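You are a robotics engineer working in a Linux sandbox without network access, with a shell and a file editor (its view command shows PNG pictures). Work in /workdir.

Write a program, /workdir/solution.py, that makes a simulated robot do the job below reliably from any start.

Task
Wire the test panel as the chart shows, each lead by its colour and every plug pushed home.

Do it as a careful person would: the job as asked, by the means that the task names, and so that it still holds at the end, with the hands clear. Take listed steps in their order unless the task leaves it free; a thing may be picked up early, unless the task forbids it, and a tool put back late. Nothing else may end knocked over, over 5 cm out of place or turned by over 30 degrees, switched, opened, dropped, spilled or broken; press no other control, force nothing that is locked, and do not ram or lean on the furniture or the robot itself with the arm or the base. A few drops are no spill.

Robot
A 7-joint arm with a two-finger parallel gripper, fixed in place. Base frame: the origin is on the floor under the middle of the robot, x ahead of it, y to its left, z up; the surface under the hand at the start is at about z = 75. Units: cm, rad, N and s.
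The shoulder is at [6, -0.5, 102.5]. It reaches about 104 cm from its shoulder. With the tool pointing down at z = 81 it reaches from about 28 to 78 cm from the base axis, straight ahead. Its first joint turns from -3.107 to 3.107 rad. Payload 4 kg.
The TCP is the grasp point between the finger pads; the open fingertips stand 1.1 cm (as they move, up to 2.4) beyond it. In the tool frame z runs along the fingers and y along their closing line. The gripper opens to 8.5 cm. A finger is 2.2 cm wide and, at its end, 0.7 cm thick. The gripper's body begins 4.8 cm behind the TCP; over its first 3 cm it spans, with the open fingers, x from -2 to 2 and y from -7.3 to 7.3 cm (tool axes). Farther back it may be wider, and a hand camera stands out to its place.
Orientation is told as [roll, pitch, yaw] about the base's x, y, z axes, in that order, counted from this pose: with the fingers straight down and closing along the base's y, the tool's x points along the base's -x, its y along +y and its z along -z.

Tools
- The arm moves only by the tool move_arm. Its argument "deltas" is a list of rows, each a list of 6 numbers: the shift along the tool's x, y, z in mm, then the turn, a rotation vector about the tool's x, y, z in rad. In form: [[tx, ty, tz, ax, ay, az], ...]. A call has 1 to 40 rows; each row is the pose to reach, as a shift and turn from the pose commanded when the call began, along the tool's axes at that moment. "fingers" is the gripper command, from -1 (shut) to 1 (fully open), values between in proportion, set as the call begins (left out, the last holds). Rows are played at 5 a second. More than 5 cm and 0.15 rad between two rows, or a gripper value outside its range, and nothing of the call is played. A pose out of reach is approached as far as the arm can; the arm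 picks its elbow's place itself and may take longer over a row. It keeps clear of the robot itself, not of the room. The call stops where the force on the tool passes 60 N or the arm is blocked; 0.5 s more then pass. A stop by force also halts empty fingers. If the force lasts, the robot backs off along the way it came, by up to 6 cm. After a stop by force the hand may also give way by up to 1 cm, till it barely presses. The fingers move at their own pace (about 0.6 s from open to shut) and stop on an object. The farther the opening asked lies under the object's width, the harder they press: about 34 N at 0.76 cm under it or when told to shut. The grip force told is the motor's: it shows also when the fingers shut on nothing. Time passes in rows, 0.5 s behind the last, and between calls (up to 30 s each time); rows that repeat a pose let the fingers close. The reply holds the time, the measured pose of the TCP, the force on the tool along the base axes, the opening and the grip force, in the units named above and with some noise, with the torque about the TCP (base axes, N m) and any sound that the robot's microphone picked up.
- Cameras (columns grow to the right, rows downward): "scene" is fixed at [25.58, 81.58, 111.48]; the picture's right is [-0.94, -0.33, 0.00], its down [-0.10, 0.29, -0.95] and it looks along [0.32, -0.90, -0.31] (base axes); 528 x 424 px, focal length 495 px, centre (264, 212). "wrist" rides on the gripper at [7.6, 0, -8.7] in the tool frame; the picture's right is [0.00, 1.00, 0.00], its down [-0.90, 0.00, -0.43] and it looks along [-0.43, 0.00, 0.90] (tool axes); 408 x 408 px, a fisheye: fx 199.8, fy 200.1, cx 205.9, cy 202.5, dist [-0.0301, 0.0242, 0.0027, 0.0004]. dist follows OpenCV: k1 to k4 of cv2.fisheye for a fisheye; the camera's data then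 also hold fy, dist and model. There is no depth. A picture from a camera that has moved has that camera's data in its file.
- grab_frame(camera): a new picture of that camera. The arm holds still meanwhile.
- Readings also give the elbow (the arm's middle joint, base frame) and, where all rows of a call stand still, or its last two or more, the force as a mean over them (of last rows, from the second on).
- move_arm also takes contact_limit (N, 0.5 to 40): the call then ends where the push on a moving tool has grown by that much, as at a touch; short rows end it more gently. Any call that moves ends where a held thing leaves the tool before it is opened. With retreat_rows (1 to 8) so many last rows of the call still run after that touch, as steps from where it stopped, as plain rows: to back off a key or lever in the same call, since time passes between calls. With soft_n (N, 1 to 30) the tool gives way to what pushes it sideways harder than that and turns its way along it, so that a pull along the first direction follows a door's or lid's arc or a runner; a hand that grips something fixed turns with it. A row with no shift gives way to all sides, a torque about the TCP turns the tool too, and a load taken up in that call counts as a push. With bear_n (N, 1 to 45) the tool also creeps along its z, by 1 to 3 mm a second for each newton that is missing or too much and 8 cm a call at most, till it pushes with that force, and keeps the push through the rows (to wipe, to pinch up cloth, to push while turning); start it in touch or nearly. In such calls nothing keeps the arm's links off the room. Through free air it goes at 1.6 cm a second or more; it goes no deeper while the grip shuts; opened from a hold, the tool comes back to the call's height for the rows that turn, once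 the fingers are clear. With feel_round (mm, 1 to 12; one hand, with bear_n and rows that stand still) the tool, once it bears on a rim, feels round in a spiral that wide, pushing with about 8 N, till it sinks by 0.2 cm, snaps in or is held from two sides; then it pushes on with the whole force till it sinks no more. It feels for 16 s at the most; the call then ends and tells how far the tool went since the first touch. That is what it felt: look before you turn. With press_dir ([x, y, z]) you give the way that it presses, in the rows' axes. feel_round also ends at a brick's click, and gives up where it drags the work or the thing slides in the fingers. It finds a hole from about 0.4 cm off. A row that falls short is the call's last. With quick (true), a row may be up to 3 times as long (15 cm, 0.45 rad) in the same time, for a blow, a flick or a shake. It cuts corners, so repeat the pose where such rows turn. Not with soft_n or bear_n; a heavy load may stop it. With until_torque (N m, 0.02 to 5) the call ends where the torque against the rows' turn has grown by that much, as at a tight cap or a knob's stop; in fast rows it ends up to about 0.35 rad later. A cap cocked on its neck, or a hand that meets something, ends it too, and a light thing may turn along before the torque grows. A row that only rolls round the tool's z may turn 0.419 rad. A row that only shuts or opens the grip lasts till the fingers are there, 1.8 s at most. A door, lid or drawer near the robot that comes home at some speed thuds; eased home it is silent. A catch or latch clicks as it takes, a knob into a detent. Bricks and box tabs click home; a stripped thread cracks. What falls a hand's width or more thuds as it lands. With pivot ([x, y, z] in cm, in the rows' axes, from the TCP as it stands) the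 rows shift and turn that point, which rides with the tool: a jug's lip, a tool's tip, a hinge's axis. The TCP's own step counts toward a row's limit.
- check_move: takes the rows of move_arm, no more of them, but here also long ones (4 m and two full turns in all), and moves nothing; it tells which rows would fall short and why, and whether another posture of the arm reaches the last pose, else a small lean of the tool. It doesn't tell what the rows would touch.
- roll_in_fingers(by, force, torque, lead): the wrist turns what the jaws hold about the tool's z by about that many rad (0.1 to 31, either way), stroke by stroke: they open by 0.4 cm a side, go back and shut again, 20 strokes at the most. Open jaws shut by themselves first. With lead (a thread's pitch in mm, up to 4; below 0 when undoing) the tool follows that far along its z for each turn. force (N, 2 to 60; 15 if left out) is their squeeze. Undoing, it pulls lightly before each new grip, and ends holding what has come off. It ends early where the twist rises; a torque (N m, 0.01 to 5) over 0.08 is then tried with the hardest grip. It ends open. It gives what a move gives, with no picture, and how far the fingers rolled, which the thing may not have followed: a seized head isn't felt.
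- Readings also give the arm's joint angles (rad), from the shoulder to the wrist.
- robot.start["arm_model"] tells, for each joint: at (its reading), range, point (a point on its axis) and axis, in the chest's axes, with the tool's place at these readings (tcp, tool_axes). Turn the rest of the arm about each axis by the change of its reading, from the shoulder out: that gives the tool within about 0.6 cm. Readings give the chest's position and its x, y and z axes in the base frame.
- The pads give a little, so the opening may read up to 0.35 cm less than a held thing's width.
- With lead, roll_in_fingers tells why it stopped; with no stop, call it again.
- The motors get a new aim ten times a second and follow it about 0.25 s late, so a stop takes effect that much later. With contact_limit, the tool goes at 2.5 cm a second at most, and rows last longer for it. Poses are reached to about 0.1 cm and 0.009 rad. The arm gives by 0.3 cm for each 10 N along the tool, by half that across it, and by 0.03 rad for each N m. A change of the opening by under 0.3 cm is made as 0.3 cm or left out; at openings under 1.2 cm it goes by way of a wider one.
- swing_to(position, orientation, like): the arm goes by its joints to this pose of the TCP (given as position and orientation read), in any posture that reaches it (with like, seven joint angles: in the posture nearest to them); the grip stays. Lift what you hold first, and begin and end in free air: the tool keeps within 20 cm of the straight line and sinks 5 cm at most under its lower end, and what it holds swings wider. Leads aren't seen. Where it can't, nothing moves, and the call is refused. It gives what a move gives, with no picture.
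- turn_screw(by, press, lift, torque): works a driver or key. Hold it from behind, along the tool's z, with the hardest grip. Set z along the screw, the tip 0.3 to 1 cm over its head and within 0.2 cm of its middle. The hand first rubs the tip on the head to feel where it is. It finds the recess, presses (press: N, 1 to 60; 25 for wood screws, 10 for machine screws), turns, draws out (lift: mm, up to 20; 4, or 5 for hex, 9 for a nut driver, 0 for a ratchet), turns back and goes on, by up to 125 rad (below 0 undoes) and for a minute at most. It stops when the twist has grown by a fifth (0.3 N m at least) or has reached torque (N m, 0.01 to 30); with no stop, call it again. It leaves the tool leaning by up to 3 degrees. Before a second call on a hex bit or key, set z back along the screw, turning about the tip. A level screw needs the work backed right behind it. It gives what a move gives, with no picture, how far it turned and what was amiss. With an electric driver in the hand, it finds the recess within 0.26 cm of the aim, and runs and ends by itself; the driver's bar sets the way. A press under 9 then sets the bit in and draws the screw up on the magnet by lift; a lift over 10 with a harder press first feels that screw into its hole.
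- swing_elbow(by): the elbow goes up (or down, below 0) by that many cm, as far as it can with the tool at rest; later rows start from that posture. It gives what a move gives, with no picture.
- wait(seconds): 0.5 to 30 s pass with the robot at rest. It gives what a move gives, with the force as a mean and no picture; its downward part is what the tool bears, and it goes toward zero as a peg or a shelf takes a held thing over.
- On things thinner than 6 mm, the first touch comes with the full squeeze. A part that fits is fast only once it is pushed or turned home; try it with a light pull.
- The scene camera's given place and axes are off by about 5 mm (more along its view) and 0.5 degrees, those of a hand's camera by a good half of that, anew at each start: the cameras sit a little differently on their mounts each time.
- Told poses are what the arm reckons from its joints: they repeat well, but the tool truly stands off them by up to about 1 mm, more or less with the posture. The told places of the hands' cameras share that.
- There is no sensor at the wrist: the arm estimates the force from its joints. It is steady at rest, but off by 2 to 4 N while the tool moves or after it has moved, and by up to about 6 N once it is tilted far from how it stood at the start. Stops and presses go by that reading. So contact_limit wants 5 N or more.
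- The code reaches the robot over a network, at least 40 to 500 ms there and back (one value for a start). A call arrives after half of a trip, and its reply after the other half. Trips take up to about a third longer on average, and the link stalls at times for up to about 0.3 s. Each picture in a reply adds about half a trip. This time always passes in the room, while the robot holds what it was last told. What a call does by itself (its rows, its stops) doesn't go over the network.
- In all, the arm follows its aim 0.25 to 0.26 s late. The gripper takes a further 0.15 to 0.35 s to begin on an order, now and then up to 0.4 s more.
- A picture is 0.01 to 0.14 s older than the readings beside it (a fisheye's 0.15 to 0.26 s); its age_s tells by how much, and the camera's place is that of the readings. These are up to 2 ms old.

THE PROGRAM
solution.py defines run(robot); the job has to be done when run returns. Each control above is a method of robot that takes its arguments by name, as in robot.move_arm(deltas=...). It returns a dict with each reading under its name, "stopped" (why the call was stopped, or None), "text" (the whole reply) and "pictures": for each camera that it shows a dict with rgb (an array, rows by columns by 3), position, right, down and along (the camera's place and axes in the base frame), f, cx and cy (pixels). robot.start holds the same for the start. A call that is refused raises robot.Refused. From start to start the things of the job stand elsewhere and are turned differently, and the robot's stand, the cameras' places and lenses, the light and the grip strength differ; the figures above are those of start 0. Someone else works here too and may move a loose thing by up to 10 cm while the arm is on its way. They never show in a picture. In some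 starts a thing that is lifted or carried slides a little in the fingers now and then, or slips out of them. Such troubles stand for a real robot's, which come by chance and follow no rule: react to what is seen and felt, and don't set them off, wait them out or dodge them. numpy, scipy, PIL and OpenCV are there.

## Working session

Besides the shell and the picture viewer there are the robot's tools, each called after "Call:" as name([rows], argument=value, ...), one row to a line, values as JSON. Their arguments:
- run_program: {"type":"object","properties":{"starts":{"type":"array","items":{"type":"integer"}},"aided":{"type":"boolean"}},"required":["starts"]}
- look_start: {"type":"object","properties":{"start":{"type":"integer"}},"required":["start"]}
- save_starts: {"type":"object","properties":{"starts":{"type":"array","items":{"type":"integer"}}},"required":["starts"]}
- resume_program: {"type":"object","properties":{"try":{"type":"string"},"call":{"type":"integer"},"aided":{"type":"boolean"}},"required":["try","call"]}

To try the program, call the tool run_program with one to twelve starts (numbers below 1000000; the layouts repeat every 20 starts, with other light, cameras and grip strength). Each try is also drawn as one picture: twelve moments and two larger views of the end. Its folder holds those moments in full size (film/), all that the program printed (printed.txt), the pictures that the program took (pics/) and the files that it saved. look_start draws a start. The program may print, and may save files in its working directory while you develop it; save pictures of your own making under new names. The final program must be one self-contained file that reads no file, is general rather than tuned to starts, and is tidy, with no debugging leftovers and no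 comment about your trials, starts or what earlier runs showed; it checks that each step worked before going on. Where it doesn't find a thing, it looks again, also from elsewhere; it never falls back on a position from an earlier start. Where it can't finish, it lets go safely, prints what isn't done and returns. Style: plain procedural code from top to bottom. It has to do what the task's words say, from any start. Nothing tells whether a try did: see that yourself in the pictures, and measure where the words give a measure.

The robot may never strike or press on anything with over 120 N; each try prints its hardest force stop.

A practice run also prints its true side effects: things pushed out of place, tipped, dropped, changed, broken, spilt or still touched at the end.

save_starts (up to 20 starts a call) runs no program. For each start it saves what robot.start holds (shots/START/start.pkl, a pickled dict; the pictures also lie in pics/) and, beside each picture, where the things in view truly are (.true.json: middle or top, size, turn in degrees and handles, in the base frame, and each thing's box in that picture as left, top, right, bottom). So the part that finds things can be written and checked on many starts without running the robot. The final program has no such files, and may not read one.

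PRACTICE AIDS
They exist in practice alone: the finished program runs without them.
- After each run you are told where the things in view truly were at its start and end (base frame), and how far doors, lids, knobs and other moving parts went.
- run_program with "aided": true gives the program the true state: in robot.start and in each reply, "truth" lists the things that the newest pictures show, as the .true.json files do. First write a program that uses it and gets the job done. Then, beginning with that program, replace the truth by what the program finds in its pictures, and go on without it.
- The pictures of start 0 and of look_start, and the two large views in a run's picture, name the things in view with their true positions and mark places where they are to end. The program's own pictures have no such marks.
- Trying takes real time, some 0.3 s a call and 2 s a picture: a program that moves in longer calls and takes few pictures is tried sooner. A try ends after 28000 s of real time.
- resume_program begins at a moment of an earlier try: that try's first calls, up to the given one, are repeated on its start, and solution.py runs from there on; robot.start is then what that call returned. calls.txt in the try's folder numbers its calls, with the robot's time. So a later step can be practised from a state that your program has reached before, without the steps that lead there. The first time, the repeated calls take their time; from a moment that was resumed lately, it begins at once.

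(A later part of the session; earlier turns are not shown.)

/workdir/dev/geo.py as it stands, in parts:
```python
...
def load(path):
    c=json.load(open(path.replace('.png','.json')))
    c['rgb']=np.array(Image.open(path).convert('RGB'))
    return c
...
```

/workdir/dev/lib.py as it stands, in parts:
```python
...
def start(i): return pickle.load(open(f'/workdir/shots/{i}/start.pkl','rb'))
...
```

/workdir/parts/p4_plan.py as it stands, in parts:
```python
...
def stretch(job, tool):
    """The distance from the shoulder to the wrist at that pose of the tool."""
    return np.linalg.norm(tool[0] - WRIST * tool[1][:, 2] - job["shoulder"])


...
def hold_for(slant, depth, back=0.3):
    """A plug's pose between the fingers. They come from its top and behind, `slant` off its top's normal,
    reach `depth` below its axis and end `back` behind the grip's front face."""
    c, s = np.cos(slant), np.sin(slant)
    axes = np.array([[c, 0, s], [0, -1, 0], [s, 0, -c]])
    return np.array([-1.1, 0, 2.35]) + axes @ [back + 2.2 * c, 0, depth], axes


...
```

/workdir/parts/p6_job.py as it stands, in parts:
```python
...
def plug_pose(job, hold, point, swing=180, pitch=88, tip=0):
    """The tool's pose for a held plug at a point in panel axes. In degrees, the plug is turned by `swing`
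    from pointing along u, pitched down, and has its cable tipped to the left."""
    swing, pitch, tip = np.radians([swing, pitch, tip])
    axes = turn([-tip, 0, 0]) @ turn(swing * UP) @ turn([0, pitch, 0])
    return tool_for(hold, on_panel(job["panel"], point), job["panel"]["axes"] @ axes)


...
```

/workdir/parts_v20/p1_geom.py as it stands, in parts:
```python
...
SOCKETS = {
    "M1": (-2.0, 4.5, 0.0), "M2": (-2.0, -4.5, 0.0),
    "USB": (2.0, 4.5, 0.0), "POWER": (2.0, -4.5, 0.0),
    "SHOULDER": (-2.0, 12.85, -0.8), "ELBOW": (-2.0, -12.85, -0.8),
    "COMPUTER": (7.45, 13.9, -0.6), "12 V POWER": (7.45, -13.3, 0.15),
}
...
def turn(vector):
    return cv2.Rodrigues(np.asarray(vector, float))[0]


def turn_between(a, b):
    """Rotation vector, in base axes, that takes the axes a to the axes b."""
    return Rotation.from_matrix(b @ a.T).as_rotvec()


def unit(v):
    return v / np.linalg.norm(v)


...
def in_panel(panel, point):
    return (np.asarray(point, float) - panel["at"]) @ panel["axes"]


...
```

```bash
cd /workdir && cat parts/p3_plugs.py && cat dev/dbg.py dev/main3.py dev/mk.py dev/resume.py dev/ed.py dev/sm.py
```

```text
# ---------------------------------------------------------------- finding the leads

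def colour_gains(views, panel):
    """Gains that undo the hand camera's colour cast, from the bare table in front of the panel."""
    grid = plane_grid(on_panel(panel, [0, 0, -PANEL_HEIGHT]), panel["axes"], (-30, -9), (-30, 30), 1)
    wood = np.concatenate([sample(view["rgb"], project(view, grid)).reshape(-1, 3) for view in views])
    wood = wood[(wood[:, 0] < 245) & (wood[:, 0] > 90) & (wood[:, 2] < 0.85 * wood[:, 0])]
    return WOOD / np.median(wood / wood[:, :1], 0)


def colour_map(view, colour, gains):
    """For each pixel, the share of it (0 to 1) that has that lead's colour, or that is "wood"."""
    if colour in view:
        return view[colour]
    rgb = cv2.GaussianBlur(view["rgb"], (0, 0), 0.6)
    r, g, b = np.moveaxis(rgb * gains.astype(np.float32), 2, 0) + 3
    r0, g0, b0 = np.moveaxis(cv2.medianBlur(rgb.astype(np.uint8), 41) * gains.astype(np.float32), 2, 0) + 3
    top = np.maximum(np.maximum(r, g), b) + 10
    if colour == "blue":
        share = ramp((b - r) / top, -0.1, 0.45) * ramp((b - g) / top, 0.0, 0.1)
        share *= ramp(cv2.dilate((b - np.maximum(r, g)) / top, np.ones((5, 5))), 0.17, 0.25)
    elif colour == "red":
        share = ramp(np.minimum(r - 2 * g + b, r - g) / top, 0.06, 0.45)
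    elif colour == "yellow":
        ground = np.where(r0 > 240, np.clip((np.minimum(r0, g0) - b0) / r0, 0.0, 0.17), 0.17)
        share = ramp((np.minimum(r, g) - b) / top - ground, 0.04, np.where(r0 > 240, 0.22, 0.33))
        share *= ramp(g / r, 0.62, 0.72)
    elif colour == "white":
        ground = np.where(r0 > 240, np.clip(b0 / r0, 0.72, 0.95), 0.72)
        share = ramp(b / r - ground, 0.03, 0.16) * ramp(b / r, 1.45, 1.3)
        share *= np.maximum(ramp(b / b0, 0.95, 1.25), ramp(rgb[..., 2], 235, 250)) * ramp(g, 60, 100)
    else:
        share = ramp(b / r, 0.45, 0.55) * np.maximum(ramp(b / r, 0.92, 0.84), r > 240) * ramp(g / r, 0.65, 0.75)
    view[colour] = share.astype(np.float32)
    return view[colour]


def spot_plugs(view, colour, gains, panel):
    """Plugs of that colour on the table in front of the panel, the likeliest first: (score, pose)."""
    per_cm, (length, half_width, half_thick, _) = 4, PLUGS[colour]["grip"]
    origin = on_panel(panel, [0, 0, 2 * half_thick - PANEL_HEIGHT])
    middle = in_panel(panel, view["at"])[1]
    grid = plane_grid(origin, panel["axes"], (-41, BLOCKS["board"][0]), (middle - 34, middle + 34), per_cm)
    pixels = project(view, grid)
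    share = sample(colour_map(view, colour, gains), pixels) * (pixels[..., 1] < FINGER_ROW).astype(np.float32)
    u, v = np.mgrid[-20:21, -20:21] / per_cm

    def mean_in(along, across, low, high, inner, outer):
        patch = ((along > low) & (along < high) & (abs(across) >= inner) & (abs(across) < outer)).astype(np.float32)
        return cv2.filter2D(share, -1, patch / patch.sum(), borderType=cv2.BORDER_CONSTANT)

    angles, scores = np.radians(np.arange(0, 360, 15)), []
    for angle in angles:
        frame = u * np.cos(angle) + v * np.sin(angle), v * np.cos(angle) - u * np.sin(angle)
        grip = np.minimum(mean_in(*frame, -length / 2, 0, 0, half_width), mean_in(*frame, 0, length / 2, 0, half_width))
        flanks = mean_in(*frame, -1.5, 1.5, half_width + 0.5, half_width + 1.1)
        cable = mean_in(*frame, -4.6, -2.6, 0, 0.8)
        beside = mean_in(*frame, -4.6, -2.6, 1.1, 1.7)
        ahead = mean_in(*frame, 2.8, 4.4, 0, 0.8)
        scores.append((grip - 1.5 * flanks) * (0.5 + 0.5 * np.clip((cable - beside - ahead) / 0.13, -0.8, 1)))
    best, which = np.max(scores, 0), np.argmax(scores, 0)
    best *= ramp(cv2.blur(sample(colour_map(view, "wood", gains), pixels), (29, 29)), -0.3, 0.6)
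    found = []
    for i, j in np.argwhere((best == cv2.dilate(best, np.ones((13, 13)))) & (best > 0.2)):
        axes = panel["axes"] @ turn(angles[which[i, j]] * UP)
        found.append((float(best[i, j]), (grid[i, j] - half_thick * UP + axes[:, 0] * length / 2, axes)))
    return sorted(found, key=lambda item: -item[0])


def plug_model(colour):
    """A plug as convex parts, from its cable to its tip: (corner points, flat faces with their normals)."""
    def block(low, high, wide, thick, edge):
        centre, half = np.array([(low + high) / 2, 0, 0]), np.array([(high - low) / 2, wide, thick])
        signs = np.array([(a, b, c) for a in (-1, 1) for b in (-1, 1) for c in (-1, 1)])
        ball = [*np.eye(3), *(1 - np.eye(3)) / np.sqrt(2)]
        points = centre + np.concatenate([signs * (half - edge + edge * b) for b in ball])
        faces = [(centre + signs[signs[:, k] == side] * (half - 0.3 * edge), side * np.eye(3)[k])
                 for k in range(3) for side in (-1, 1)]
        return points, faces

    def tube(x0, r0, x1, r1):
        ring = np.array([(0, np.cos(a), np.sin(a)) for a in np.arange(12) * np.pi / 6])
        return np.concatenate([ring * r0 + [x0, 0, 0], ring * r1 + [x1, 0, 0]]), []

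    (length, wide, thick, edge), tip = PLUGS[colour]["grip"], PLUGS[colour]["tip"]
    back = -length - SLEEVE
    return [tube(back - 2.0, 0.18, back, 0.18), tube(back, 0.24, -length, 0.4), block(-length, 0, wide, thick, edge),
            tube(0, tip[1], tip[0], tip[1]) if PLUGS[colour]["round"] else block(0, *tip, 0.05)]


def outside(view, points, pixels):
    """How far, in pixels, each pixel lies outside the outline of a convex part (below 0 inside)."""
    hull = cv2.convexHull(project(view, points).astype(np.float32))[:, 0].astype(float)
    edges = np.roll(hull, -1, 0) - hull
    size = np.hypot(*edges.T)
    normals = edges[:, ::-1] * [1, -1] / np.maximum(size, 1e-9)[:, None]
    return (normals @ pixels.T - (normals * hull).sum(1)[:, None] - 99.0 * (size < 1e-3)[:, None]).max(0)


def place_points(pose, points):
    return pose[0] + np.asarray(points, float) @ pose[1].T


def soft_step(gap, blur):
    return 1 / (1 + np.exp(np.clip(1.7 * gap / blur, -30, 30)))


def nudged(pose, change):
    """The plug's pose shifted along its own axes and turned about its middle."""
    axes = pose[1] @ turn(change[3:])
    return place_points(pose, change[:3] + [-1.3, 0, 0]) + 1.3 * axes[:, 0], axes


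def pixels_near(view, parts, pose, margin, stride=1):
    box = project(view, place_points(pose, np.concatenate([points for points, _ in parts[1:]])))
    low = np.clip(box.min(0) - margin, 0, view["rgb"].shape[1::-1]).astype(int)
    high = np.clip(box.max(0) + margin + 1, 0, view["rgb"].shape[1::-1]).astype(int)
    pixels = np.mgrid[low[0]:high[0]:stride, low[1]:high[1]:stride].reshape(2, -1).T
    gaps = np.array([outside(view, place_points(pose, points), pixels) for points, _ in parts])
    near = gaps[1:].min(0) < margin
    return pixels[near], gaps[:, near]


def descend(errors, x, rounds):
    """Damped Gauss-Newton steps on a vector of errors."""
    now, damping = errors(x), 0.02
    for _ in range(rounds):
        slopes = np.array([(errors(x + 0.01 * step) - now) / 0.01 for step in np.eye(len(x))])
        normal = slopes @ slopes.T
        for _ in range(4):
            step = -np.linalg.solve(normal + damping * np.diag(np.diag(normal) + 1e-9), slopes @ now)
            trial = errors(x + step)
            if trial @ trial < now @ now:
                break
            damping = 6 * damping + 0.05
        else:
            break
        gain, x, now, damping = 1 - (trial @ trial) / (now @ now), x + step, trial, damping / 5
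        if gain < 2e-3:
            break
    return x, now @ now


def fit_outline(views, colour, gains, pose, slack, blurs=(4.0, 2.0)):
    """Moves a plug's model onto its colour in the pictures; `slack` is how far it may give along and
    about its axes. Returns the pose and how well the worst picture matches (1 at best)."""
    parts, slack, match = plug_model(colour), np.asarray(slack, float), 0.0

    def drawn(view, trial, pixels, blur):
        return soft_step(np.min([outside(view, place_points(trial, p), pixels) for p, _ in parts[:3]], 0), blur)

    def errors(x):
        return np.concatenate([drawn(view, nudged(pose, x * slack), pixels, blur) - seen
                               for view, pixels, seen in patches] + [0.5 * x])

    for blur in blurs:
        patches = []
        for view in views:
            pixels, gaps = pixels_near(view, parts, pose, 3.5 * blur, 2)
            if colour == "white" and blur < 3:
                pixels = pixels[gaps[3] > 1.5]
            if len(pixels) < 30:
                return pose, 0.0
            share = cv2.GaussianBlur(colour_map(view, colour, gains), (0, 0), np.sqrt(blur ** 2 - 1))
            patches.append((view, pixels, share[pixels[:, 1], pixels[:, 0]]))
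        pose = nudged(pose, slack * descend(errors, np.zeros(6), 8)[0])
        pairs = [(drawn(view, pose, pixels, blur), seen) for view, pixels, seen in patches]
        match = min(1 - ((a - b) ** 2).sum() / max((a ** 2).sum(), 1) for a, b in pairs)
    return pose, float(match)


def face_layers(view, parts, pose, pixels):
    """Each pixel's share in each flat face or round part of the plug."""
    eye = (view["at"] - pose[0]) @ pose[1]
    layers, free = [], np.ones(len(pixels))
    for points, faces in sorted(parts, key=lambda part: max(part[0][:, 0].min() - eye[0], eye[0] - part[0][:, 0].max())):
        cover = free * soft_step(outside(view, place_points(pose, points), pixels), 0.9)
        free = free - cover
        gaps = [outside(view, place_points(pose, corners), pixels) for corners, normal in faces
                if (eye - corners[0]) @ normal > 0.2] or [np.zeros(len(pixels))]
        shares = np.exp((np.min(gaps, 0) - gaps) * 0.8)
        layers += list(cover * shares / shares.sum(0))
    return np.array(layers), free


def fit_faces(views, colour, pose, slack, veil=()):
    """Refines a plug's pose by painting its faces, each in the colour that suits best, over the ground
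    around it. `veil` lists convex things that hide a part. Returns the pose and the remaining error."""
    parts, slack, cost = plug_model(colour), np.asarray(slack, float), 0.0

    def errors(x):
        trial, misses = nudged(pose, x * slack), [4.0 * x]
        for view, pixels, seen, ground, weight in patches:
            layers, free = face_layers(view, parts, trial, pixels)
            wanted, weighted = seen - free[:, None] * ground, layers * weight
            paint = np.linalg.solve(weighted @ layers.T + 1e-3 * np.eye(len(layers)), weighted @ wanted)
            miss = np.sqrt(weight)[:, None] * (wanted - layers.T @ paint) / 8
            misses.append((miss / (1 + (miss ** 2).sum(1, keepdims=True) / 9) ** 0.25).ravel())
        return np.concatenate(misses)

    for _ in range(2):
        patches = []
        for view in views:
            pixels, gaps = pixels_near(view, parts, pose, 6)
            shown = np.all([np.ones(len(pixels), bool)] + [outside(view, points, pixels) > 0.5 for points in veil], 0)
            rim = np.zeros(view["rgb"].shape[:2], np.float32)
            rim[pixels[:, 1], pixels[:, 0]] = shown * np.exp(-gaps.min(0).clip(0) / 1.5) * (gaps.min(0) > 2.2)
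            ground = cv2.GaussianBlur(view["rgb"] * rim[..., None], (0, 0), 2.5)
            ground /= cv2.GaussianBlur(rim, (0, 0), 2.5)[..., None] + 1e-9
            keep = shown & (gaps[1:].min(0) < 3.5)
            if keep.sum() < 60:
                return pose, np.inf
            at = pixels[keep, 1], pixels[keep, 0]
            weight = np.where(gaps[3, keep] < np.minimum(gaps[2, keep], 2.5), 0.25, 1.0)
            patches.append((view, pixels[keep], view["rgb"][at], ground[at], weight))
        x, cost = descend(errors, np.zeros(6), 6)
        pose, cost = nudged(pose, x * slack), cost / sum(patch[4].sum() for patch in patches)
    return pose, float(cost)


# ---- development only
import pickle as _pickle, re, traceback
_LOG = {"shots": [], "events": [], "truth": []}
_look, _note = look, note
_FILE = open("log.txt", "w")
np.set_printoptions(precision=2, suppress=True, linewidth=200)


def log(*words):
    print(*words, file=_FILE, flush=True)


def say(*words):
    log(">>", *[round(float(w), 2) if isinstance(w, float) else w for w in words])


def _keep(job, c, reply):
    c = dict(c); c["truth"] = reply.get("truth"); c["pose"] = job["tool"]; c["gains"] = job.get("gains")
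    c["width"] = job["reply"]["width"]; c["mount"] = job["mount"]; c["panel"] = job.get("panel"); c["time"] = job["reply"]["time"]
    _LOG["shots"].append(c); _LOG["truth"] = reply.get("truth") or []
    job["calls"] = job.get("calls", 0) + 1
    return c


def look(job):
    reply = job["robot"].grab_frame(camera="wrist")
    c = _keep(job, reply["pictures"]["wrist"], reply)
    log(">> [shot %d]" % (len(_LOG["shots"]) - 1))
    view = make_view(c, job["mount"]); view["n"] = len(_LOG["shots"]) - 1
    return view


def peek(job, tag):
    reply = job["robot"].grab_frame(camera="scene")
    _keep(job, reply["pictures"]["scene"], reply)
    h = np.degrees(np.arctan2(job["panel"]["axes"][1, 0], job["panel"]["axes"][0, 0]))
    say("[scene %d]" % (len(_LOG["shots"]) - 1), tag, "t%.0f" % job["reply"]["time"], *["%s y%d t%d;" % (in_panel(job["panel"], t["centre"]).round(1), (t["yaw"] - h + 90) % 180 - 90, t["tilt"])
        for t in _LOG["truth"] if t["name"] == job.get("colour", "") + " plug"])


def roll_of(pose):
    return int((np.degrees(Rotation.from_matrix(pose[1]).as_euler("xyz")[0]) + 90) % 180 - 90)


def report(job, colour, pose, tag, *more):
    L = PLUGS[colour]; c = place_points(pose, [(L["tip"][0] - L["grip"][0] - SLEEVE) / 2, 0, 0])
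    ts = [t for t in _LOG["truth"] if t["name"] == colour + " plug"]
    _LOG["events"].append((tag, colour, pose, len(_LOG["shots"]) - 1))
    text = ""
    if ts:
        t = min(ts, key=lambda t: np.linalg.norm(c - t["centre"]))
        yaw = np.degrees(np.arctan2(pose[1][1, 1], pose[1][0, 1]))
        text = "err(d,w,n) %s yaw %.1f tilt %.1f" % ((c - t["centre"]) @ pose[1], (yaw - t["yaw"] + 90) % 180 - 90, np.degrees(np.arccos(abs(pose[1][2, 0]))) - t["tilt"])
    say("  " + tag, in_panel(job["panel"], c).round(1), "rpy", np.degrees(Rotation.from_matrix(job["panel"]["axes"].T @ pose[1]).as_euler("xyz")).round(0) if abs(pose[1][2, 0]) < 0.99 else "", text, *more)


def note(job, reply):
    _note(job, reply)
    job["calls"] = job.get("calls", 0) + 1
    log("   t%.1f" % reply["time"], in_panel(job["panel"], reply["position"]) if "panel" in job else "", np.round(reply["orientation"], 2), "F", reply["contact_force"], "w", reply["width"],
          "q", np.round(reply["joint angles"], 2), "el", reply["elbow"][2], reply.get("heard") or "", str(reply["stopped"] or "")[:170])
    return reply


def dump():
    _pickle.dump(_LOG["shots"], open("shots.pkl", "wb"))
    _pickle.dump(_LOG["events"], open("events.pkl", "wb"))
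    _pickle.dump(_LOG["jobs"], open("jobs.pkl", "wb"))


_LOG["jobs"] = {}
_note2 = note


def note(job, reply):
    _note2(job, reply)
    _LOG["jobs"][round(reply["time"], 1)] = _pickle.dumps({k: v for k, v in job.items() if k not in ("robot", "reply", "overview")})
    return reply


def resumed(robot):
    job = _pickle.loads(STATE); job["robot"] = robot; job["overview"] = []
    note(job, robot.move_arm(deltas=[[0] * 6]))
    return job


def check_hold(job, colour, hold):
    job["hold"] = hold
    view = look(job)
    report(job, colour, (place_points(job["tool"], hold[0]), job["tool"][1] @ hold[1]), "held", job["reply"]["width"])


def run(robot):
    job = {"robot": robot, "shoulder": shoulder_place(robot.start), "mount": np.zeros(6), "heard": set(),
           "seated": set(), "rng": np.random.default_rng(0)}
    job["variant"] = int(robot.start["pictures"]["scene"]["rgb"].sum()) % 2
    note(job, robot.start)
    try:
        wire_panel(job)
    except Exception as error:
        log(traceback.format_exc())
        print("CRASH", repr(error)[:100])
    print("variant", job["variant"], "missing", [socket for socket in SOCKETS if socket not in job["seated"]], job["heard"])
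    dump()
"""mk.py main [run_start time]: builds solution.py; with a run, embeds the job state at that time and prints the call number"""
import sys,glob,pickle
text=''.join(open(f).read() for f in sorted(glob.glob('parts/p*.py')))+open('dev/dbg.py').read()
if len(sys.argv)>2:
    n,s=sys.argv[2].split('_'); run=f'runs/{int(n):03d}_start{s}'; t=float(sys.argv[3])
    jobs=pickle.load(open(run+'/jobs.pkl','rb')); key=min(jobs,key=lambda k:abs(k-t))
    text+='\nSTATE = %r\n'%jobs[key]
    calls=[l.split() for l in open(run+'/calls.txt') if l[0].isdigit()]
    print(run,min((c for c in calls if c[3]=='move_arm'),key=lambda c:abs(float(c[1])-key)),key)
text+=open(f'dev/{sys.argv[1]}.py').read()
compile(text,'solution.py','exec'); open('solution.py','w').write(text)


def resumed(robot, run, **more):
    shots = _pickle.load(open("/workdir/runs/%s/shots.pkl" % run, "rb")) if False else None
import re
P={int(f[7]):f for f in __import__('glob').glob('parts/p*.py')}
def sub(n, old, new):
    path=P.get(n,n); t=open(path).read(); assert t.count(old)==1,(path,old[:50],t.count(old)); open(path,'w').write(t.replace(old,new))
def func(n, name, new):
    path=P.get(n,n); t=open(path).read(); i=t.index('def %s('%name); m=re.search(r'\n\n\n|\Z', t[i:])
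    open(path,'w').write(t[:i]+new.strip('\n')+(t[i+m.start():] or '\n'))
"""sm.py RUN starts: one token per attempt. Shot number, 1/2 = first/second plug, then what happened"""
import sys,re
for s in sys.argv[2:]:
    t=open(f'runs/{int(sys.argv[1]):03d}_start{s}/log.txt').read(); parts=t.split('>> ===== '); out=[]; col=None; shot=0
    for k,p in enumerate(parts[1:]):
        sh=re.findall(r'>> \[(?:shot|scene) (\d+)',parts[k]); shot=int(sh[-1]) if sh else shot
        c=p.split()[0]; w=[]
        if c!=col: out.append('\n  '+c[:3].upper()+':'); col=c
        f=re.findall(r'faces \[(.*?)\] rpy \[(.*?)\]',p); two="['" in p.split('\n')[0]
        if 'unwound' in p: w.append('u')
        if 'regrip' in p: w.append('PULL')
        elif not f: w.append('nospot')
        elif two: a=[float(x) for x in f[-1][1].split()] or [0,90,0]; w.append('(%d,%d)r%dp%dh%d'%(*[round(float(x)) for x in f[-1][0].split()[:2]],a[0],a[1],a[2]%360))
        pl=re.search(r'  plan ([\d.]+) open \S+ slant (\d+)',p); cf=re.search(r'confirm (\S+) (\S+)',p); g=re.search(r'gripped (\S+)',p)
        if f and 'plans' not in p: w.append('nofit')
        elif f and not pl: w.append('noreach' if 'reach' in p else 'noplan')
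        elif pl:
            w.append(('s' if int(pl[2])<30 else 'd')+('%.0f'%float(pl[1]) if float(pl[1])>2 else ''))
            if not cf: w.append('nohop')
            elif not g: w.append('moved')
            elif 'held' not in p: w.append('badgrip'+g[1])
        n=len(re.findall(r'>>   push ',p))
        if re.search(r' in t\d',p): w.append('IN'+('2' if n>1 else ''))
        elif n: w.append('FAIL%d'%n)
        elif 'lay down' in p and not (pl and int(pl[2])<30): w.append('LOST' if 'lay down None' in p else 'NOWAY')
        if 'Traceback' in p: w.append('CRASH')
        out.append(f'#{shot}'+('b' if two else 'a')+' '+'-'.join(w)+';')
    print(s,' '.join(out))
```

View /workdir/start0/pics/000_scene.png

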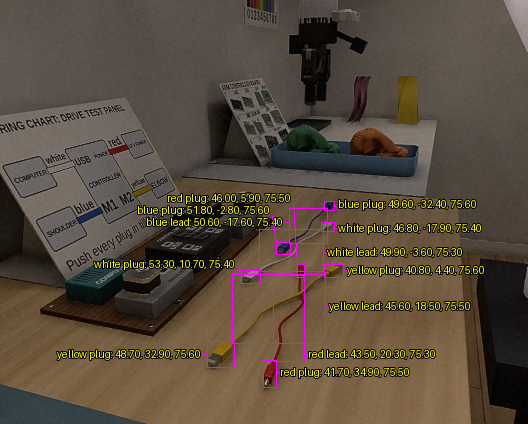

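```bash
cd /workdir && cat dev/show.py dev/lg.sh; grep -n -B7 -A3 "101" runs/022_start15/log.txt | grep -v faces | cut -c1-260 | head -40; for s in 1 6 7 12; do echo == $s; grep -n -A4 "pop" runs/022_start$s/log.txt | grep -E "pop|scene" | cut -c1-200 | head -4; done
```

```text
import sys,glob,pickle; sys.path.insert(0,'dev')
from geo import *
a=sys.argv[1].split('_')
run=glob.glob(f'runs/{int(a[0]):03d}_'+('start'+a[1] if len(a)>1 else '*'))[0]
sh=pickle.load(open(run+'/shots.pkl','rb'))
idx=eval(sys.argv[2]) if len(sys.argv)>2 else range(len(sh))
ims=[]
for i in idx:
    im=sh[i]['rgb']
    if im.shape[1]>408: im=(255*(im[8:416,60:468]/255)**0.7).astype(np.uint8)
    im=im.copy(); cv2.putText(im,str(i),(2,14),0,.5,(255,255,0)); ims.append(im)
save('pics/a.png',montage(ims,int(sys.argv[3]) if len(sys.argv)>3 else 4))
#!/bin/bash
# lg.sh RUN START [from-pattern] [n]: the say lines plus stopped calls, compactly
f=runs/$(printf %03d $1)_start$2/log.txt
awk '/^>> \[shot/{gsub(/[^0-9]/,"",$3); s=$3; next} /^>>/{print "#" s substr($0,3); next} /stopped|short|reach|block/ && !/it sank|the push|contact/ {print}' $f | sed 's/  */ /g; s/\[ /[/g; s/ \]/]/g; s/err(d,w,n)/e/' | cut -c1-${W:-170}
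29->>   plans [2.4, 2.7, 2.9]
30->>   plan 2.4 open 4.1 slant 50 up 1.0 stretch 43.96
31-   t45.5 [-12.77 -28.29   1.03] [-0.    0.87  1.97] F [-1.2, -0.5, 0.4] w 4.16 q [ 0.64  1.14  1.02  1.92 -0.52  0.1  -0.83] el 119.42  
32->> [shot 10]
33->>   confirm 0.99 0.14 [0.06 0.05 0.2 ]
34-   t47.1 [-12.77 -28.25  -0.99] [-0.01  0.88  1.97] F [-0.8, -0.7, 1.9] w 4.16 q [ 0.63  1.19  1.    1.92 -0.55  0.07 -0.84] el 117.71  
35-   t48.9 [-12.68 -28.29  -2.02] [0.01 0.87 1.98] F [-0.1, -0.7, 1.6] w 4.16 q [ 0.62  1.21  0.99  1.91 -0.55  0.07 -0.85] el 116.89  
36:   t50.2 [-10.31 -28.25   0.99] [-0.08  0.94  1.95] F [-1.2, -2.2, 0.3] w 1.64 q [ 0.65  1.19  1.02  1.91 -0.55  0.02 -0.85] el 117.49  stopped in row 1: the force on the tool passed its limit at 101 N (the readings are from after the stop); the commanded p
37->>   gripped 1.64 short [0.   2.44 2.98]
38-   t52.1 [-10.19 -28.15   1.1 ] [-0.08  0.94  1.95] F [-0.8, -0.8, 0.7] w 4.12 q [ 0.65  1.19  1.02  1.91 -0.55  0.02 -0.85] el 117.68  
39-   t53.1 [-12.73 -28.19   3.08] [-0.    0.88  1.97] F [0.0, -1.9, 1.6] w 4.12 q [ 0.66  1.11  1.06  1.93 -0.51  0.14 -0.81] el 120.5  
--
62-   t84.8 [-11.84  -4.26   3.03] [-0.01  0.8  -1.6 ] F [-0.7, 1.4, -0.7] w 1.6 q [-0.41  0.98 -0.1   1.39 -0.73  1.2   2.31] el 126.11  
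63->> [shot 16]
64->>   held [-11.8  -2.8   0.9] rpy [ 0. -0. 88.] err(d,w,n) [0.01 0.02 0.1 ] yaw -1.5 tilt -0.1 1.6
65-   t92.4 [-26.09  13.17  24.92] [-0.    0.46 -0.17] F [0.2, 0.2, -0.7] w 1.6 q [ 0.28  0.63 -0.07  1.08 -0.18  1.83  2.61] el 136.61  
66->> [scene 17] hang t92 [-26.7  13.2  22.4] y79 t70; [-19.5  11.   -1.3] y77 t3;
67-   t98.7 [0.01 5.1  5.14] [-0.28 -0.72  0.19] F [-0.5, 1.7, 1.5] w 1.6 q [ 0.74  0.85  0.62  1.76  0.54 -0.    2.23] el 130.11  
68-   t100.2 [0.07 4.54 4.41] [ 0.   -0.74  0.  ] F [1.1, 0.7, 0.1] w 1.6 q [ 0.52  0.78  0.42  1.81  0.58 -0.15  2.22] el 132.0  
69:   t101.4 [0.09 4.47 4.2 ] [ 0.   -0.74 -0.01] F [1.5, 1.3, 0.8] w 1.6 q [ 0.52  0.79  0.43  1.81  0.57 -0.15  2.21] el 131.79  
70->> [shot 18]
71->>   held [2.2 4.5 2.7] rpy  err(d,w,n) [ 0.05  0.04 -0.04] yaw 1.6 tilt -1.1 1.6
72-   t119.3 [-0.47  4.26  3.04] [ 0.03 -0.76 -0.02] F [5.0, 9.5, 7.1] w 1.64 q [ 0.56  0.83  0.5   1.86  0.55 -0.27  2.19] el 130.7  
--
495->>   plans [0.4, 0.7, 0.8]
496-   t905.9 [-18.87   0.62  11.59] [-0.   -0.24 -1.72] F [-0.9, -0.2, -1.4] w 3.04 q [ 0.26  0.59 -0.05  1.53  0.26  1.14  1.  ] el 137.5  
497-   t908.2 [-19.35   1.32   3.65] [ 0.   -0.26 -1.32] F [-0.4, 0.3, -0.3] w 3.04 q [ 0.3   0.65 -0.07  1.74  0.42  0.82  1.18] el 135.99  
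498->> [shot 100]
499-   t913.5 [-23.6    3.09  11.63] [-0.   -0.36  2.27] F [0.2, -0.3, -2.1] w 3.04 q [ 0.27  0.6   0.39  1.6  -0.49  1.29 -0.58] el 137.21  
500-   t916.9 [-25.6    3.91   5.02] [ 0.   -0.4   1.05] F [-0.9, 1.3, -0.6] w 3.04 q [ 0.37  0.48  0.49  2.18 -1.11  0.65 -1.09] el 139.7  
501:>> [shot 101]
503->>   plans [0.4, 0.7, 0.8]
504->>   plan 0.4 open 2.4 slant 25 up 1.0 stretch 38.12
--
562->> [shot 113]
563-   t1002.6 [-26.85 -25.01  16.04] [ 0.    0.   -3.13] F [-0.5, 0.2, -1.4] w 3.04 q [ 0.08  0.43  0.74  1.73 -0.32  1.11  0.76] el 140.61  
564->> [shot 114]
565->>   spotted red 0.77 [-22.91 -16.01  -3.87]
566->>   spotted red 0.71 [-27.13   3.15  -3.87]
567-   t1007.4 [-34.24  -8.67   2.51] [ 0.   -0.13  1.83] F [-0.9, -0.3, -0.3] w 3.04 q [ 0.45  0.57  0.88  2.23 -0.8   0.79 -0.31] el 137.7  
== 1
169:   t328.6 [0.23 4.5  6.38] [ 0.  -0.7 -0. ] F [-1.2, -1.3, -2.9] w 1.6 q [-0.09  1.02 -0.96  1.6   1.78  0.92  1.49] el 125.02 pop 
171->> [scene 37] hang t334 [-26.7  13.3  22.6] y79 t69; [-23.4  14.2   3.9] y21 t68;
254:   t476.1 [0.21 4.5  6.33] [-0.   -0.7  -0.01] F [-0.6, -1.4, -1.2] w 1.6 q [ 0.3   0.79 -0.21  1.62  1.42  0.42  1.46] el 132.2 pop 
256->> [scene 52] hang t482 [-26.7  13.3  22.6] y79 t69; [-23.9  14.5   3.8] y20 t66;
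== 6
191:   t365.5 [0.19 4.55 6.28] [ 0.   -0.7  -1.57] F [0.9, 2.2, 2.3] w 1.6 q [-1.42  0.86 -0.65  1.68  1.67  0.75  1.31] el 130.1 pop 
193->> [scene 41] hang t371 [-22.6  14.7  -0.3] y47 t3; [-26.5  13.3  22.4] y80 t71;
355:   t675.8 [0.26 4.51 6.39] [-0.   -0.7  -1.57] F [-1.0, 3.2, 3.0] w 1.6 q [-1.05  0.75 -0.04  1.69  1.37  0.37  1.37] el 133.4 pop 
357->> [scene 70] hang t681 [-23.8  14.3   0.2] y55 t14; [-26.7  13.2  22.3] y80 t70;
== 7
381:   t762.8 [-19.87 -14.07   4.01] [ 0.9  -0.18  0.22] F [-2.5, -1.9, 2.2] w 1.19 q [-0.12  1.02  0.74  1.68 -1.07  1.72 -1.5 ] el 124.18 pop 
417:>>   push M2 4 [ 0.14 -0.08  0.38] [-2. -2.  1.] {'pop'} 5.4 [ 0.09 -0.01]  
419:>>   press [ 0.09 -0.07 -0.07] [-1. -1.  0.] {'pop', 'snap'}
423->> [scene 88] M2 in t838 [-1.9 -4.6  1.2] y-89 t1; [-14.3 -18.2  -3.6] y41 t90;
== 12
556:   t906.2 [ -3.57 -12.81   5.58] [ 0.  -0.7 -0. ] F [-0.8, -0.5, 1.8] w 1.47 q [ 0.64  0.72  0.77  2.12  0.9  -0.45  1.96] el 133.89 pop 
558->> [scene 111] hang t913 [-23.8  -6.6  -1.3] y62 t2; [-27.   -4.2  22.4] y80 t71;
691:   t1110.5 [-19.9  -14.07   4.09] [ 0.9  -0.17  0.23] F [-1.3, 1.1, 1.2] w 1.2 q [-0.01  1.    0.75  1.76 -1.12  1.68 -1.52] el 125.01 pop 
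737:>>   push M2 4 [-0.05  0.05  0.39] [-1. -3.  7.] {'pop'} 17.6 [0.09 0.03] 
```

```bash
cd /workdir && cat dev/lib.py | head -30; grep -n -A22 "^def trail" parts_v20/p6_job.py; python3 - <<'E'
import pickle
s=pickle.load(open('shots/0/start.pkl','rb'))
print(s['arm_model'])
E
```

```text
import glob,pickle,json,sys,time
from geo import save,montage
for f in sorted(glob.glob('/workdir/parts/p*.py')): exec(compile(open(f).read(),f,'exec'))
def start(i): return pickle.load(open(f'/workdir/shots/{i}/start.pkl','rb'))
def rundir(n): return glob.glob(f'/workdir/runs/{n:03d}_*')[0]
def say(*a): print(*a)
208:def trail(job, hold, socket):
209-    """Lifts the whole lead and draws it to the socket, so that its far plug ends flat on the table."""
210-    u, v, _ = SOCKETS[socket]
211-    point, axes = job["aim"]
212-    start = in_panel(job["panel"], point)
213-    if start[0] > BLOCKS["board"][0] and abs(start[1]) < 20:
214-        lift = [plug_pose(job, hold, [-8, start[1] + 2, 13], 180, 70), plug_pose(job, hold, [-20, v + 8, 22], 180, 50)]
215-    else:
216-        lift = [(point + 8 * UP, tool_axes(heading_of(axes))), plug_pose(job, hold, [-20, v + 12, 21], 90, 50)]
217-    travel(job, lift + [plug_pose(job, hold, [-28, v + 9, 22], 170, 20)], 1, rest=8, step=3)
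218-    peek(job, "hang")
219-    ways = [([-24, v + 8, 16], 170, 25), ([-17, v + 4, 8], 170, 40), ([u - 6, v + 1, 5], 175, 75), ([u, v, 5], 180, 85)]
220-    return holding(job) and travel(job, [plug_pose(job, hold, *way) for way in ways], 1, step=1.5)
221-
222-
223-def carry(job, hold, socket):
224-    """Brings the second plug from the table to above its socket."""
225-    u, v, _ = SOCKETS[socket]
226-    point, _ = job["aim"]
227-    ways = [([-11, (v + in_panel(job["panel"], point)[1]) / 2, 6], 170, 55), ([-7, v, 7], 180, 85), ([u, v, 5], 180, 88)]
228-    return holding(job) and travel(job, [plug_pose(job, hold, *way) for way in ways], 1, step=2.5)
229-
230-
{'at': [0.05341, 0.47194, 0.72047, 1.41075, -0.31049, 1.3741, -2.46807], 'range': [[-3.05433, 3.05433], [-2.19911, 2.19911], [-3.05433, 3.05433], [0.03491, 2.53073], [-3.05433, 3.05433], [-2.04204, 2.04204], [-3.05433, 3.05433]], 'point': [[6.0, 0.0, -12.84], [6.03, -0.54, 0.0], [15.61, -0.66, 18.74], [25.51, 0.35, 37.29], [41.85, -11.9, 33.02], [49.98, -18.36, 30.95], [49.99, -18.35, 14.21]], 'axis': [[0.0, 0.0, 1.0], [-0.0534, 0.9986, 0.0], [-0.454, -0.0243, -0.8907], [0.5467, 0.7818, -0.3], [-0.7669, 0.6113, 0.1954], [0.6232, 0.782, -0.0003], [0.0001, 0.0003, 1.0]], 'slides': [False, False, False, False, False, False, False], 'tcp': [49.99, -18.35, 0.0], 'tool_axes': [[-1.0, -0.0007, 0.0001], [-0.0007, 1.0, -0.0003], [-0.0001, -0.0003, -1.0]]}
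```

```bash
cd /workdir && python3 dev/sm.py 22 1 4 6 7 12 14 | cut -c1-700
```

```text
1 
  WHI: #5a d4-FAIL2; #15a u-d-IN; #24b (-23,5)r56p82h212-nofit; #28b (-8,9)r21p-16h101-noplan; #30b (-9,9)r17p-34h132-s6-moved; #33b (-23,5)r13p64h160-nofit; #36b PULL-IN; #39b u-(-23,5)r96p80h252-nofit; #43b (-8,10)r28p-25h100-noplan; #45b (-9,12)r43p-26h106-s-badgrip0.24; #48b (-9,10)r65p-43h106-s8-badgrip0.0; #51b PULL-IN; 
  RED: #54a d-FAIL2; #64a d-NOWAY; #72a u-s; #83a d-IN; #92b (-13,-2)r-1p9h147-d-FAIL2; #100b nospot; #101b nospot; #102b nospot; #103b nospot; #103b nospot; #104b nospot; #105b nospot; 
  BLU: #106a d-IN; #115b (-18,10)r0p5h168-d2-IN2; 
  YEL: #123a d-IN; #131b (-17,-8)r90p3h153-s; #137b (-19,-12)r90p0h159-s; #143b (-19,-11)r93p-1h158-s-moved; #147b (-19,-12)r89p1h158-s; #153b PULL-NOWAY; #155a d-badgrip1.5; #160a d-IN; #169b (-17,-8)r90p1h139-s; #175b (-19,-13)r89p1h160-s; #181b (-19,-13)r90p1h161-s; #187b (-19,-13)r90p1h160-s;
4 
  WHI: #5a d-FAIL2; #15a d-IN; #26b u-(-13,12)r90p19h177-nofit; #29b (-13,12)r90p19h176-nofit; #32b (-13,12)r90p19h177-nofit; #35b (-13,12)r90p18h177-nofit; #38b PULL-IN; #41b (-13,13)r90p17h173-nofit; #44b (-13,13)r90p18h173-nofit; #47b (-13,13)r91p19h174-nofit; #50b (-13,13)r90p17h174-nofit; #53b PULL-IN; 
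  RED: #56a d-IN; #64b u-(-16,2)r-1p14h180-d-IN; 
  BLU: #71a d-IN; #80b (-15,11)r1p0h175-d3-IN; 
  YEL: #87a d-IN2; #97b u-(-18,-9)r0p9h170-d-IN;
6 
  WHI: #5a d-FAIL2; #15a d-IN; #24b (-13,12)r-14p22h167-d-badgrip1.81; #28b (-13,12)r94p19h177-s; #34b (-15,7)r113p0h197-nofit; #37b (-15,7)r107p1h195-nofit; #40b PULL-IN; #43b u-(-14,13)r89p16h171-s; #49b (-15,7)r-39p1h192-s5; #55b (-16,6)r-42p0h190-s7; #61b (-16,7)r-32p1h188-d6-FAIL2; #69b PULL-IN; 
  RED: #72a d-IN; #81b (-16,2)r89p14h175-d2-IN; 
  BLU: #88a d-FAIL2; #98a d-FAIL2; #108a s; #117a d-IN2; #127b u-(-15,12)r89p9h175-s; #133b (-16,12)r90p9h184-s; #139b (-17,9)r90p6h193-s; #145b (-19,8)r90p7h187-s; #151b PULL-IN; #154b u-(-16,14)r86p10h167-s; #160b (-19,8)r90p0h190-s2; #166b (-19,8)r90p0h187-s2; 
  YEL: #172a d-IN; #180b u-(-12,6)r75p11h112-s; #185b (-19,-10)r90p1h183-s; #191b (-19,-12)r-86p-1h185-s; #197b (-9,-8)r-62p18h157-s8-moved; #201b PULL; #201b (-9,-8)r-65p17h156-s8; #207b (-20,-10)r25p0h154-d3-FAIL2; #215b (-25,-9)r88p7h255-noplan; #218b nospot; #218b (-28,-17)r76p1h144-s2; #224b (-20,-11)r82p0h191-s;
7 
  WHI: #5a d-IN; #14b u-(-14,10)r0p7h171-d2-IN; 
  RED: #21a d-IN; #29b (-15,2)r1p16h177-d-IN; 
  BLU: #36a d-IN; #45b (-15,15)r-13p0h150-d3-FAIL2; #53b (-20,6)r1p24h192-d-IN; 
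  YEL: #60a d-IN; #69b (-17,-7)r88p1h151-s; #75b (-20,-12)r89p1h161-s; #81b (-19,-12)r22p1h138-d4-IN;
12 
  WHI: #5a d-IN; #14b (-14,14)r-9p18h159-d-badgrip1.84; #18b (-14,13)r-49p16h164-d3-badgrip1.76; #22b (-14,14)r-42p15h166-s4; #28b (-18,6)r-3p10h180-d-FAIL2; #36b nospot; #36b (-18,7)r-62p-13h188-noplan; #39b (-17,7)r6p2h188-d-IN; 
  RED: #46a u-d-IN; #54b (-15,-1)r1p7h164-d-IN; 
  BLU: #61a d-IN2; #71b (-15,10)r-2p0h172-d-IN; 
  YEL: #78a d-IN; #86b (-13,-5)r57p5h127-s5; #92b (-19,-10)r85p2h158-s; #98b (-18,-7)r62p1h148-s5; #104b (-18,-12)r90p1h158-s; #110b PULL-IN; #113b (-17,-8)r91p4h153-s; #119b (-19,-13)r90p1h166-s; #125b (-19,-12)r89p1h159-s; #131b (-19,-12)r90p1h159-s; #137b PULL; #137b (-19,-12)r28p14h172-d2-IN;
14 
  WHI: #5a d-FAIL2; #15a d3-IN; #26b (-13,9)r48p-6h162-noplan; #29b (-13,9)r48p-6h162-noplan; #32b (-13,9)r48p-6h162-noplan; #35b (-13,9)r47p-6h162-noplan; #38b PULL-IN; #41b (-13,10)r41p-6h167-noplan; #44b (-13,10)r40p-6h167-noplan; #47b (-13,10)r40p-6h167-noplan; #50b (-13,10)r40p-6h167-noplan; #53b PULL-IN; 
  RED: #56a d-IN; #64b (-14,7)r-3p19h160-d-IN2; 
  BLU: #72a d-IN; #81b (-16,11)r-1p0h166-d2-IN; 
  YEL: #88a noreach; #92a noreach; #96a s; #105a d-IN; #114b u-(-18,-8)r89p2h157-s; #120b (-19,-11)r89p0h164-s; #126b (-19,-10)r89p1h158-s; #132b (-19,-10)r89p0h158-s; #138b nospot; #138b (-21,-11)r-10p1h170-d-moved; #142b (-21,-12)r91p1h169-s; #148b (-20,-12)r91p1h159-s-moved;
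```

```bash
cd /workdir && cat > dev/ik.py <<'E'
import sys; sys.path.insert(0,'dev')
from lib import *
def arm(s):
    m=s['arm_model']; A=np.array(s['chest axes'],float); c=np.array(s['chest position'],float)
    return dict(at=np.array(m['at']),P=np.array(m['point'])@A+c,X=np.array(m['axis'])@A,tcp=np.array(m['tcp'])@A+c,R=(np.array(m['tool_axes'])@A).T,rng=np.array(m['range']))
def fk(a,q):
    R=np.eye(3); t=np.zeros(3); pts=[]
    for i in range(7):
        pts.append(R@a['P'][i]+t)
        r=turn(unit(a['X'][i])*(q[i]-a['at'][i])); t=t+R@(a['P'][i]-r@a['P'][i]); R=R@r
    return R@a['tcp']+t,R@a['R'],pts
def ik(a,pose,q0):
    def f(q):
        p,R,pts=fk(a,q); return np.r_[p-pose[0],30*turn_between(R,pose[1]),0.02*(q-q0),0.003*(145-pts[3][2])]
    r=least_squares(f,np.clip(q0,a['rng'][:,0]+.01,a['rng'][:,1]-.01),bounds=a['rng'].T); return r.x,np.linalg.norm(r.fun[:6]),fk(a,r.x)[2][3][2]
if __name__=='__main__':
  np.set_printoptions(precision=2,suppress=True,linewidth=200)
  for st in (0,1,14,6):
    s=start(st); a=arm(s); J=pickle.load(open(f'runs/022_start{st}/jobs.pkl','rb')); job=pickle.loads(J[max(J)]); job['seated']=set()
    print(st,in_panel(job['panel'],job['shoulder']))
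    hold=hold_for(np.radians(50),0.8)
    for sock in ('USB','COMPUTER','SHOULDER','M1','M2','ELBOW'):
      b=np.arctan2(*(job['panel']['at']-job['shoulder'])[1::-1])
      out=[]
      for swings in (range(180,271,15),range(180,89,-15)):
        q=np.array([b+.3,.8,.3,1.7,.5,0,2.3])
        for sw in swings:
            pose=plug_pose(job,hold,np.array(SOCKETS[sock])+[0,0,2],sw,88); q,e,el=ik(a,pose,q)
        out.append('sw%d %s e%.1f el%.0f str%.0f'%(sw,q[4:],e,el,stretch(job,pose)))
      print('  ',sock,*out)
E
python3 dev/ik.py
```

```text
0 [-60.54  -7.18  23.03]
   USB sw270 [ 2.41 -1.27  2.03] e0.0 el124 str63 sw90 [0.53 1.63 1.07] e0.0 el117 str71
   COMPUTER sw270 [ 2.5  -1.28  1.78] e0.0 el119 str68 sw90 [-1.79  1.89  1.17] e4.4 el106 str80
   SHOULDER sw270 [ 2.33 -1.09  2.05] e0.0 el127 str59 sw90 [0.48 1.73 0.97] e0.0 el115 str71
   M1 sw270 [ 2.39 -1.19  2.12] e0.0 el127 str60 sw90 [0.53 1.52 0.96] e0.0 el121 str67
   M2 sw270 [ 2.46 -1.31  2.17] e0.0 el126 str62 sw90 [0.59 1.34 0.99] e0.0 el125 str63
   ELBOW sw270 [ 2.51 -1.43  2.22] e0.0 el123 str64 sw90 [0.64 1.2  1.03] e0.0 el126 str61
1 [-65.62 -17.43  23.05]
   USB sw270 [ 2.5  -1.26  1.77] e0.0 el120 str68 sw90 [-1.8   1.91  1.17] e4.5 el106 str80
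   COMPUTER sw270 [1.59 0.28 3.05] e16.5 el117 str74 sw90 [-1.82  1.78  1.1 ] e11.3 el106 str90
   SHOULDER sw270 [1.59 0.42 3.05] e12.9 el116 str65 sw90 [-1.83  1.94  1.05] e5.5 el106 str82
   M1 sw270 [ 2.37 -1.18  1.91] e0.0 el124 str64 sw90 [-1.76  1.97  1.14] e2.1 el106 str77
   M2 sw270 [ 2.41 -1.27  2.  ] e0.0 el124 str64 sw90 [0.52 1.71 1.11] e0.0 el114 str72
   ELBOW sw270 [ 2.45 -1.37  2.06] e0.0 el122 str66 sw90 [0.57 1.49 1.08] e0.0 el119 str69
14 [-60.81 -27.43  23.07]
   USB sw270 [1.59 0.55 3.05] e12.3 el115 str64 sw90 [-1.82  1.96  1.04] e5.8 el106 str82
   COMPUTER sw270 [1.59 0.56 3.05] e13.4 el112 str72 sw90 [-1.84  1.81  0.99] e13.1 el106 str92
   SHOULDER sw270 [1.6  0.73 3.05] e9.4 el110 str62 sw90 [-1.87  1.96  0.92] e7.8 el106 str85
   M1 sw270 [ 2.29 -1.    1.89] e0.0 el127 str60 sw90 [-1.83  2.02  1.01] e3.6 el106 str79
   M2 sw270 [ 2.32 -1.07  2.01] e0.0 el128 str59 sw90 [0.45 1.88 1.02] e0.0 el111 str73
   ELBOW sw270 [ 2.36 -1.14  2.11] e0.0 el127 str59 sw90 [0.51 1.57 0.95] e0.0 el119 str69
6 [-61.23 -21.2   23.11]
   USB sw270 [1.59 0.25 3.05] e13.7 el120 str64 sw90 [-1.82  1.97  1.1 ] e3.6 el106 str79
   COMPUTER sw270 [1.59 0.45 3.05] e14.4 el115 str70 sw90 [-1.84  1.83  1.05] e10.7 el106 str89
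   SHOULDER sw270 [ 2.3  -1.    1.85] e0.0 el126 str61 sw90 [-1.86  1.99  0.99] e5.2 el106 str81
   M1 sw270 [ 2.32 -1.06  1.95] e0.0 el127 str60 sw90 [-1.75  2.03  1.08] e1.3 el106 str75
   M2 sw270 [ 2.36 -1.15  2.05] e0.0 el127 str60 sw90 [0.5  1.67 0.99] e0.0 el117 str70
   ELBOW sw270 [ 2.41 -1.23  2.13] e0.0 el126 str61 sw90 [0.55 1.46 0.98] e0.0 el121 str66
```

```bash
cd /workdir && python3 dev/sm.py 22 15 | cut -c1-600; grep -n -B3 "passed its limit" runs/022_start1/log.txt | cut -c1-150 | head -12; grep -n -B4 -A1 "regrip" runs/022_start12/log.txt | tail -7 | cut -c1-200;  grep -n -B4 -A1 "regrip" runs/022_start6/log.txt | tail -7 | cut -c1-200
```

```text
15 
  WHI: #5a d2-badgrip1.64; #10a d-FAIL2; #20a s; #31a d-FAIL2; #41a d-FAIL2; #51a s; #60a d-IN; #69b u-(-11,11)r-1p26h170-d-FAIL2; #77b nospot; #78b nospot; #79b nospot; #80b nospot; 
  RED: #80a d-FAIL2; #90a d-badgrip1.55; #95a s-badgrip1.55; #102a d-badgrip1.55; #107a d-badgrip1.55; #112a s-badgrip1.55; #119a d-badgrip1.55; #124a d-badgrip1.55; #129a s-badgrip1.55; #136a d-badgrip1.55; #141a d-badgrip1.55; #146a s-badgrip1.55; 
  BLU: #153a d-IN; #161b (-18,9)r97p6h188-s; #167b (-20,8)r91p6h186-s2; #173b (-21,5)r92p12h200-s; #179b (-21,5)r95p13h206-s; #185b PULL-IN; #188b u-(-18,14)r82p11h168-s; #194b (-21,8)r91p4h187-s; #200b (-20,8)r91p5h188-s; #206b (-21,5)r-7p9h199-d3-badgrip1.2; #210b nospot; #210b nospot; 
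  YEL: #211a d-IN; #220b u-(-15,-6)r1p1h171-d-IN;
752-   t1369.6 [ -3.67 -12.82   1.96] [-0.  -0.7  0. ] F [-1.1, -2.6, 0.2] w 2.69 q [ 0.32  0.76  0.33  1.96  0.44 -0.28  2.51] el 132.8  
753-   t1371.7 [ -3.67 -12.91   2.03] [-0.01 -0.7   0.  ] F [-0.6, -4.6, 1.2] w 1.53 q [ 0.33  0.76  0.34  1.96  0.43 -0.28  2.52] el 132.79  
754->>   regrip ELBOW 1.53 [-0.02 -0.06  0.02]
755:   t1373.0 [ -3.68 -13.     2.27] [-0.02 -0.69  0.  ] F [-4.6, -10.1, 6.0] w 1.6 q [ 0.33  0.75  0.33  1.95  0.44 -0.25  2.51] el 133.0  stopped i
756:   t1374.2 [ -4.36 -12.75   3.98] [-0.02 -0.63  0.  ] F [0.9, -2.1, 4.9] w 0.71 q [ 0.24  0.69  0.21  1.91  0.53 -0.08  2.48] el 134.9 pop stopped
--
700-   t1130.6 [-11.37 -12.95  13.11] [ 0.   -0.69 -0.  ] F [-0.8, -0.3, 1.2] w 2.69 q [ 0.48  0.31  0.44  2.27  0.54 -0.12  2.47] el 142.4  
701-   t1132.5 [ -6.25 -12.9    5.01] [-0.  -0.7 -0. ] F [-0.2, 0.1, 0.9] w 2.69 q [ 0.48  0.63  0.51  2.19  0.52 -0.37  2.42] el 136.3  
702-   t1135.1 [ -3.61 -12.78   2.11] [-0.  -0.7 -0. ] F [-2.0, 0.4, 1.7] w 2.69 q [ 0.46  0.74  0.5   2.12  0.51 -0.41  2.4 ] el 133.5  
703-   t1137.2 [ -3.62 -12.78   2.11] [-0.  -0.7 -0. ] F [-2.0, 0.4, 1.6] w 0.0 q [ 0.46  0.74  0.5   2.12  0.51 -0.41  2.4 ] el 133.5  
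704:>>   regrip ELBOW 0.0 [0.04 0.07 0.1 ]
705-   t1139.2 [ -3.62 -12.78   2.11] [-0.  -0.7 -0. ] F [-1.9, 0.4, 1.6] w 1.2 q [ 0.46  0.74  0.5   2.12  0.51 -0.41  2.4 ] el 133.5  
--
1039-   t1899.3 [-11.33 -12.82  13.2 ] [-0.   -0.7  -1.56] F [-0.1, 3.2, 4.5] w 2.68 q [-0.68  0.41  0.82  2.24  1.08 -0.18  1.8 ] el 140.9  
1040-   t1901.5 [ -6.18 -12.84   5.08] [-0.   -0.7  -1.57] F [-0.1, 3.1, 3.5] w 2.68 q [-0.75  0.76  0.88  2.15  0.88 -0.47  1.87] el 132.62  
1041-   t1904.2 [ -3.67 -12.84   1.96] [-0.   -0.7  -1.57] F [-0.4, 2.9, 4.3] w 2.68 q [-0.79  0.87  0.85  2.08  0.83 -0.51  1.85] el 129.22  
1042-   t1906.6 [ -3.67 -12.84   1.98] [-0.   -0.7  -1.57] F [-0.3, 2.9, 4.3] w 0.0 q [-0.79  0.87  0.85  2.08  0.83 -0.51  1.85] el 129.22  
1043:>>   regrip ELBOW 0.0 [ 0.01  0.02 -0.03]
1044-   t1908.8 [ -3.67 -12.84   1.98] [-0.   -0.7  -1.57] F [-0.4, 2.9, 4.3] w 1.2 q [-0.79  0.87  0.85  2.08  0.83 -0.51  1.85] el 129.22  
```

```bash
cd /workdir && sed -n 755,757p runs/022_start12/log.txt | cut -c130-500; grep -n "limit at" runs/022_start1/log.txt | cut -c1-260; python3 dev/show.py 22_15 '[76,77,94,95]' 4
```

```text
755:   t1373.0 [ -3.68 -13.     2.27] [-0.02 -0.69  0.  ] F [-4.6, -10.1, 6.0] w 1.6 q [ 0.33  0.75  0.33  1.95  0.44 -0.25  2.51] el 133.0  stopped in row 3: the force on the tool passed its limit at 60 N (the readings are from after the stop); the commanded 
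756:   t1374.2 [ -4.36 -12.75   3.98] [-0.02 -0.63  0.  ] F [0.9, -2.1, 4.9] w 0.71 q [ 0.24  0.69  0.21  1.91  0.53 -0.08  2.48] el 134.9 pop stopped in row 2: the force on the tool passed its limit at 60 N (the readings are from after the stop); the commande
```

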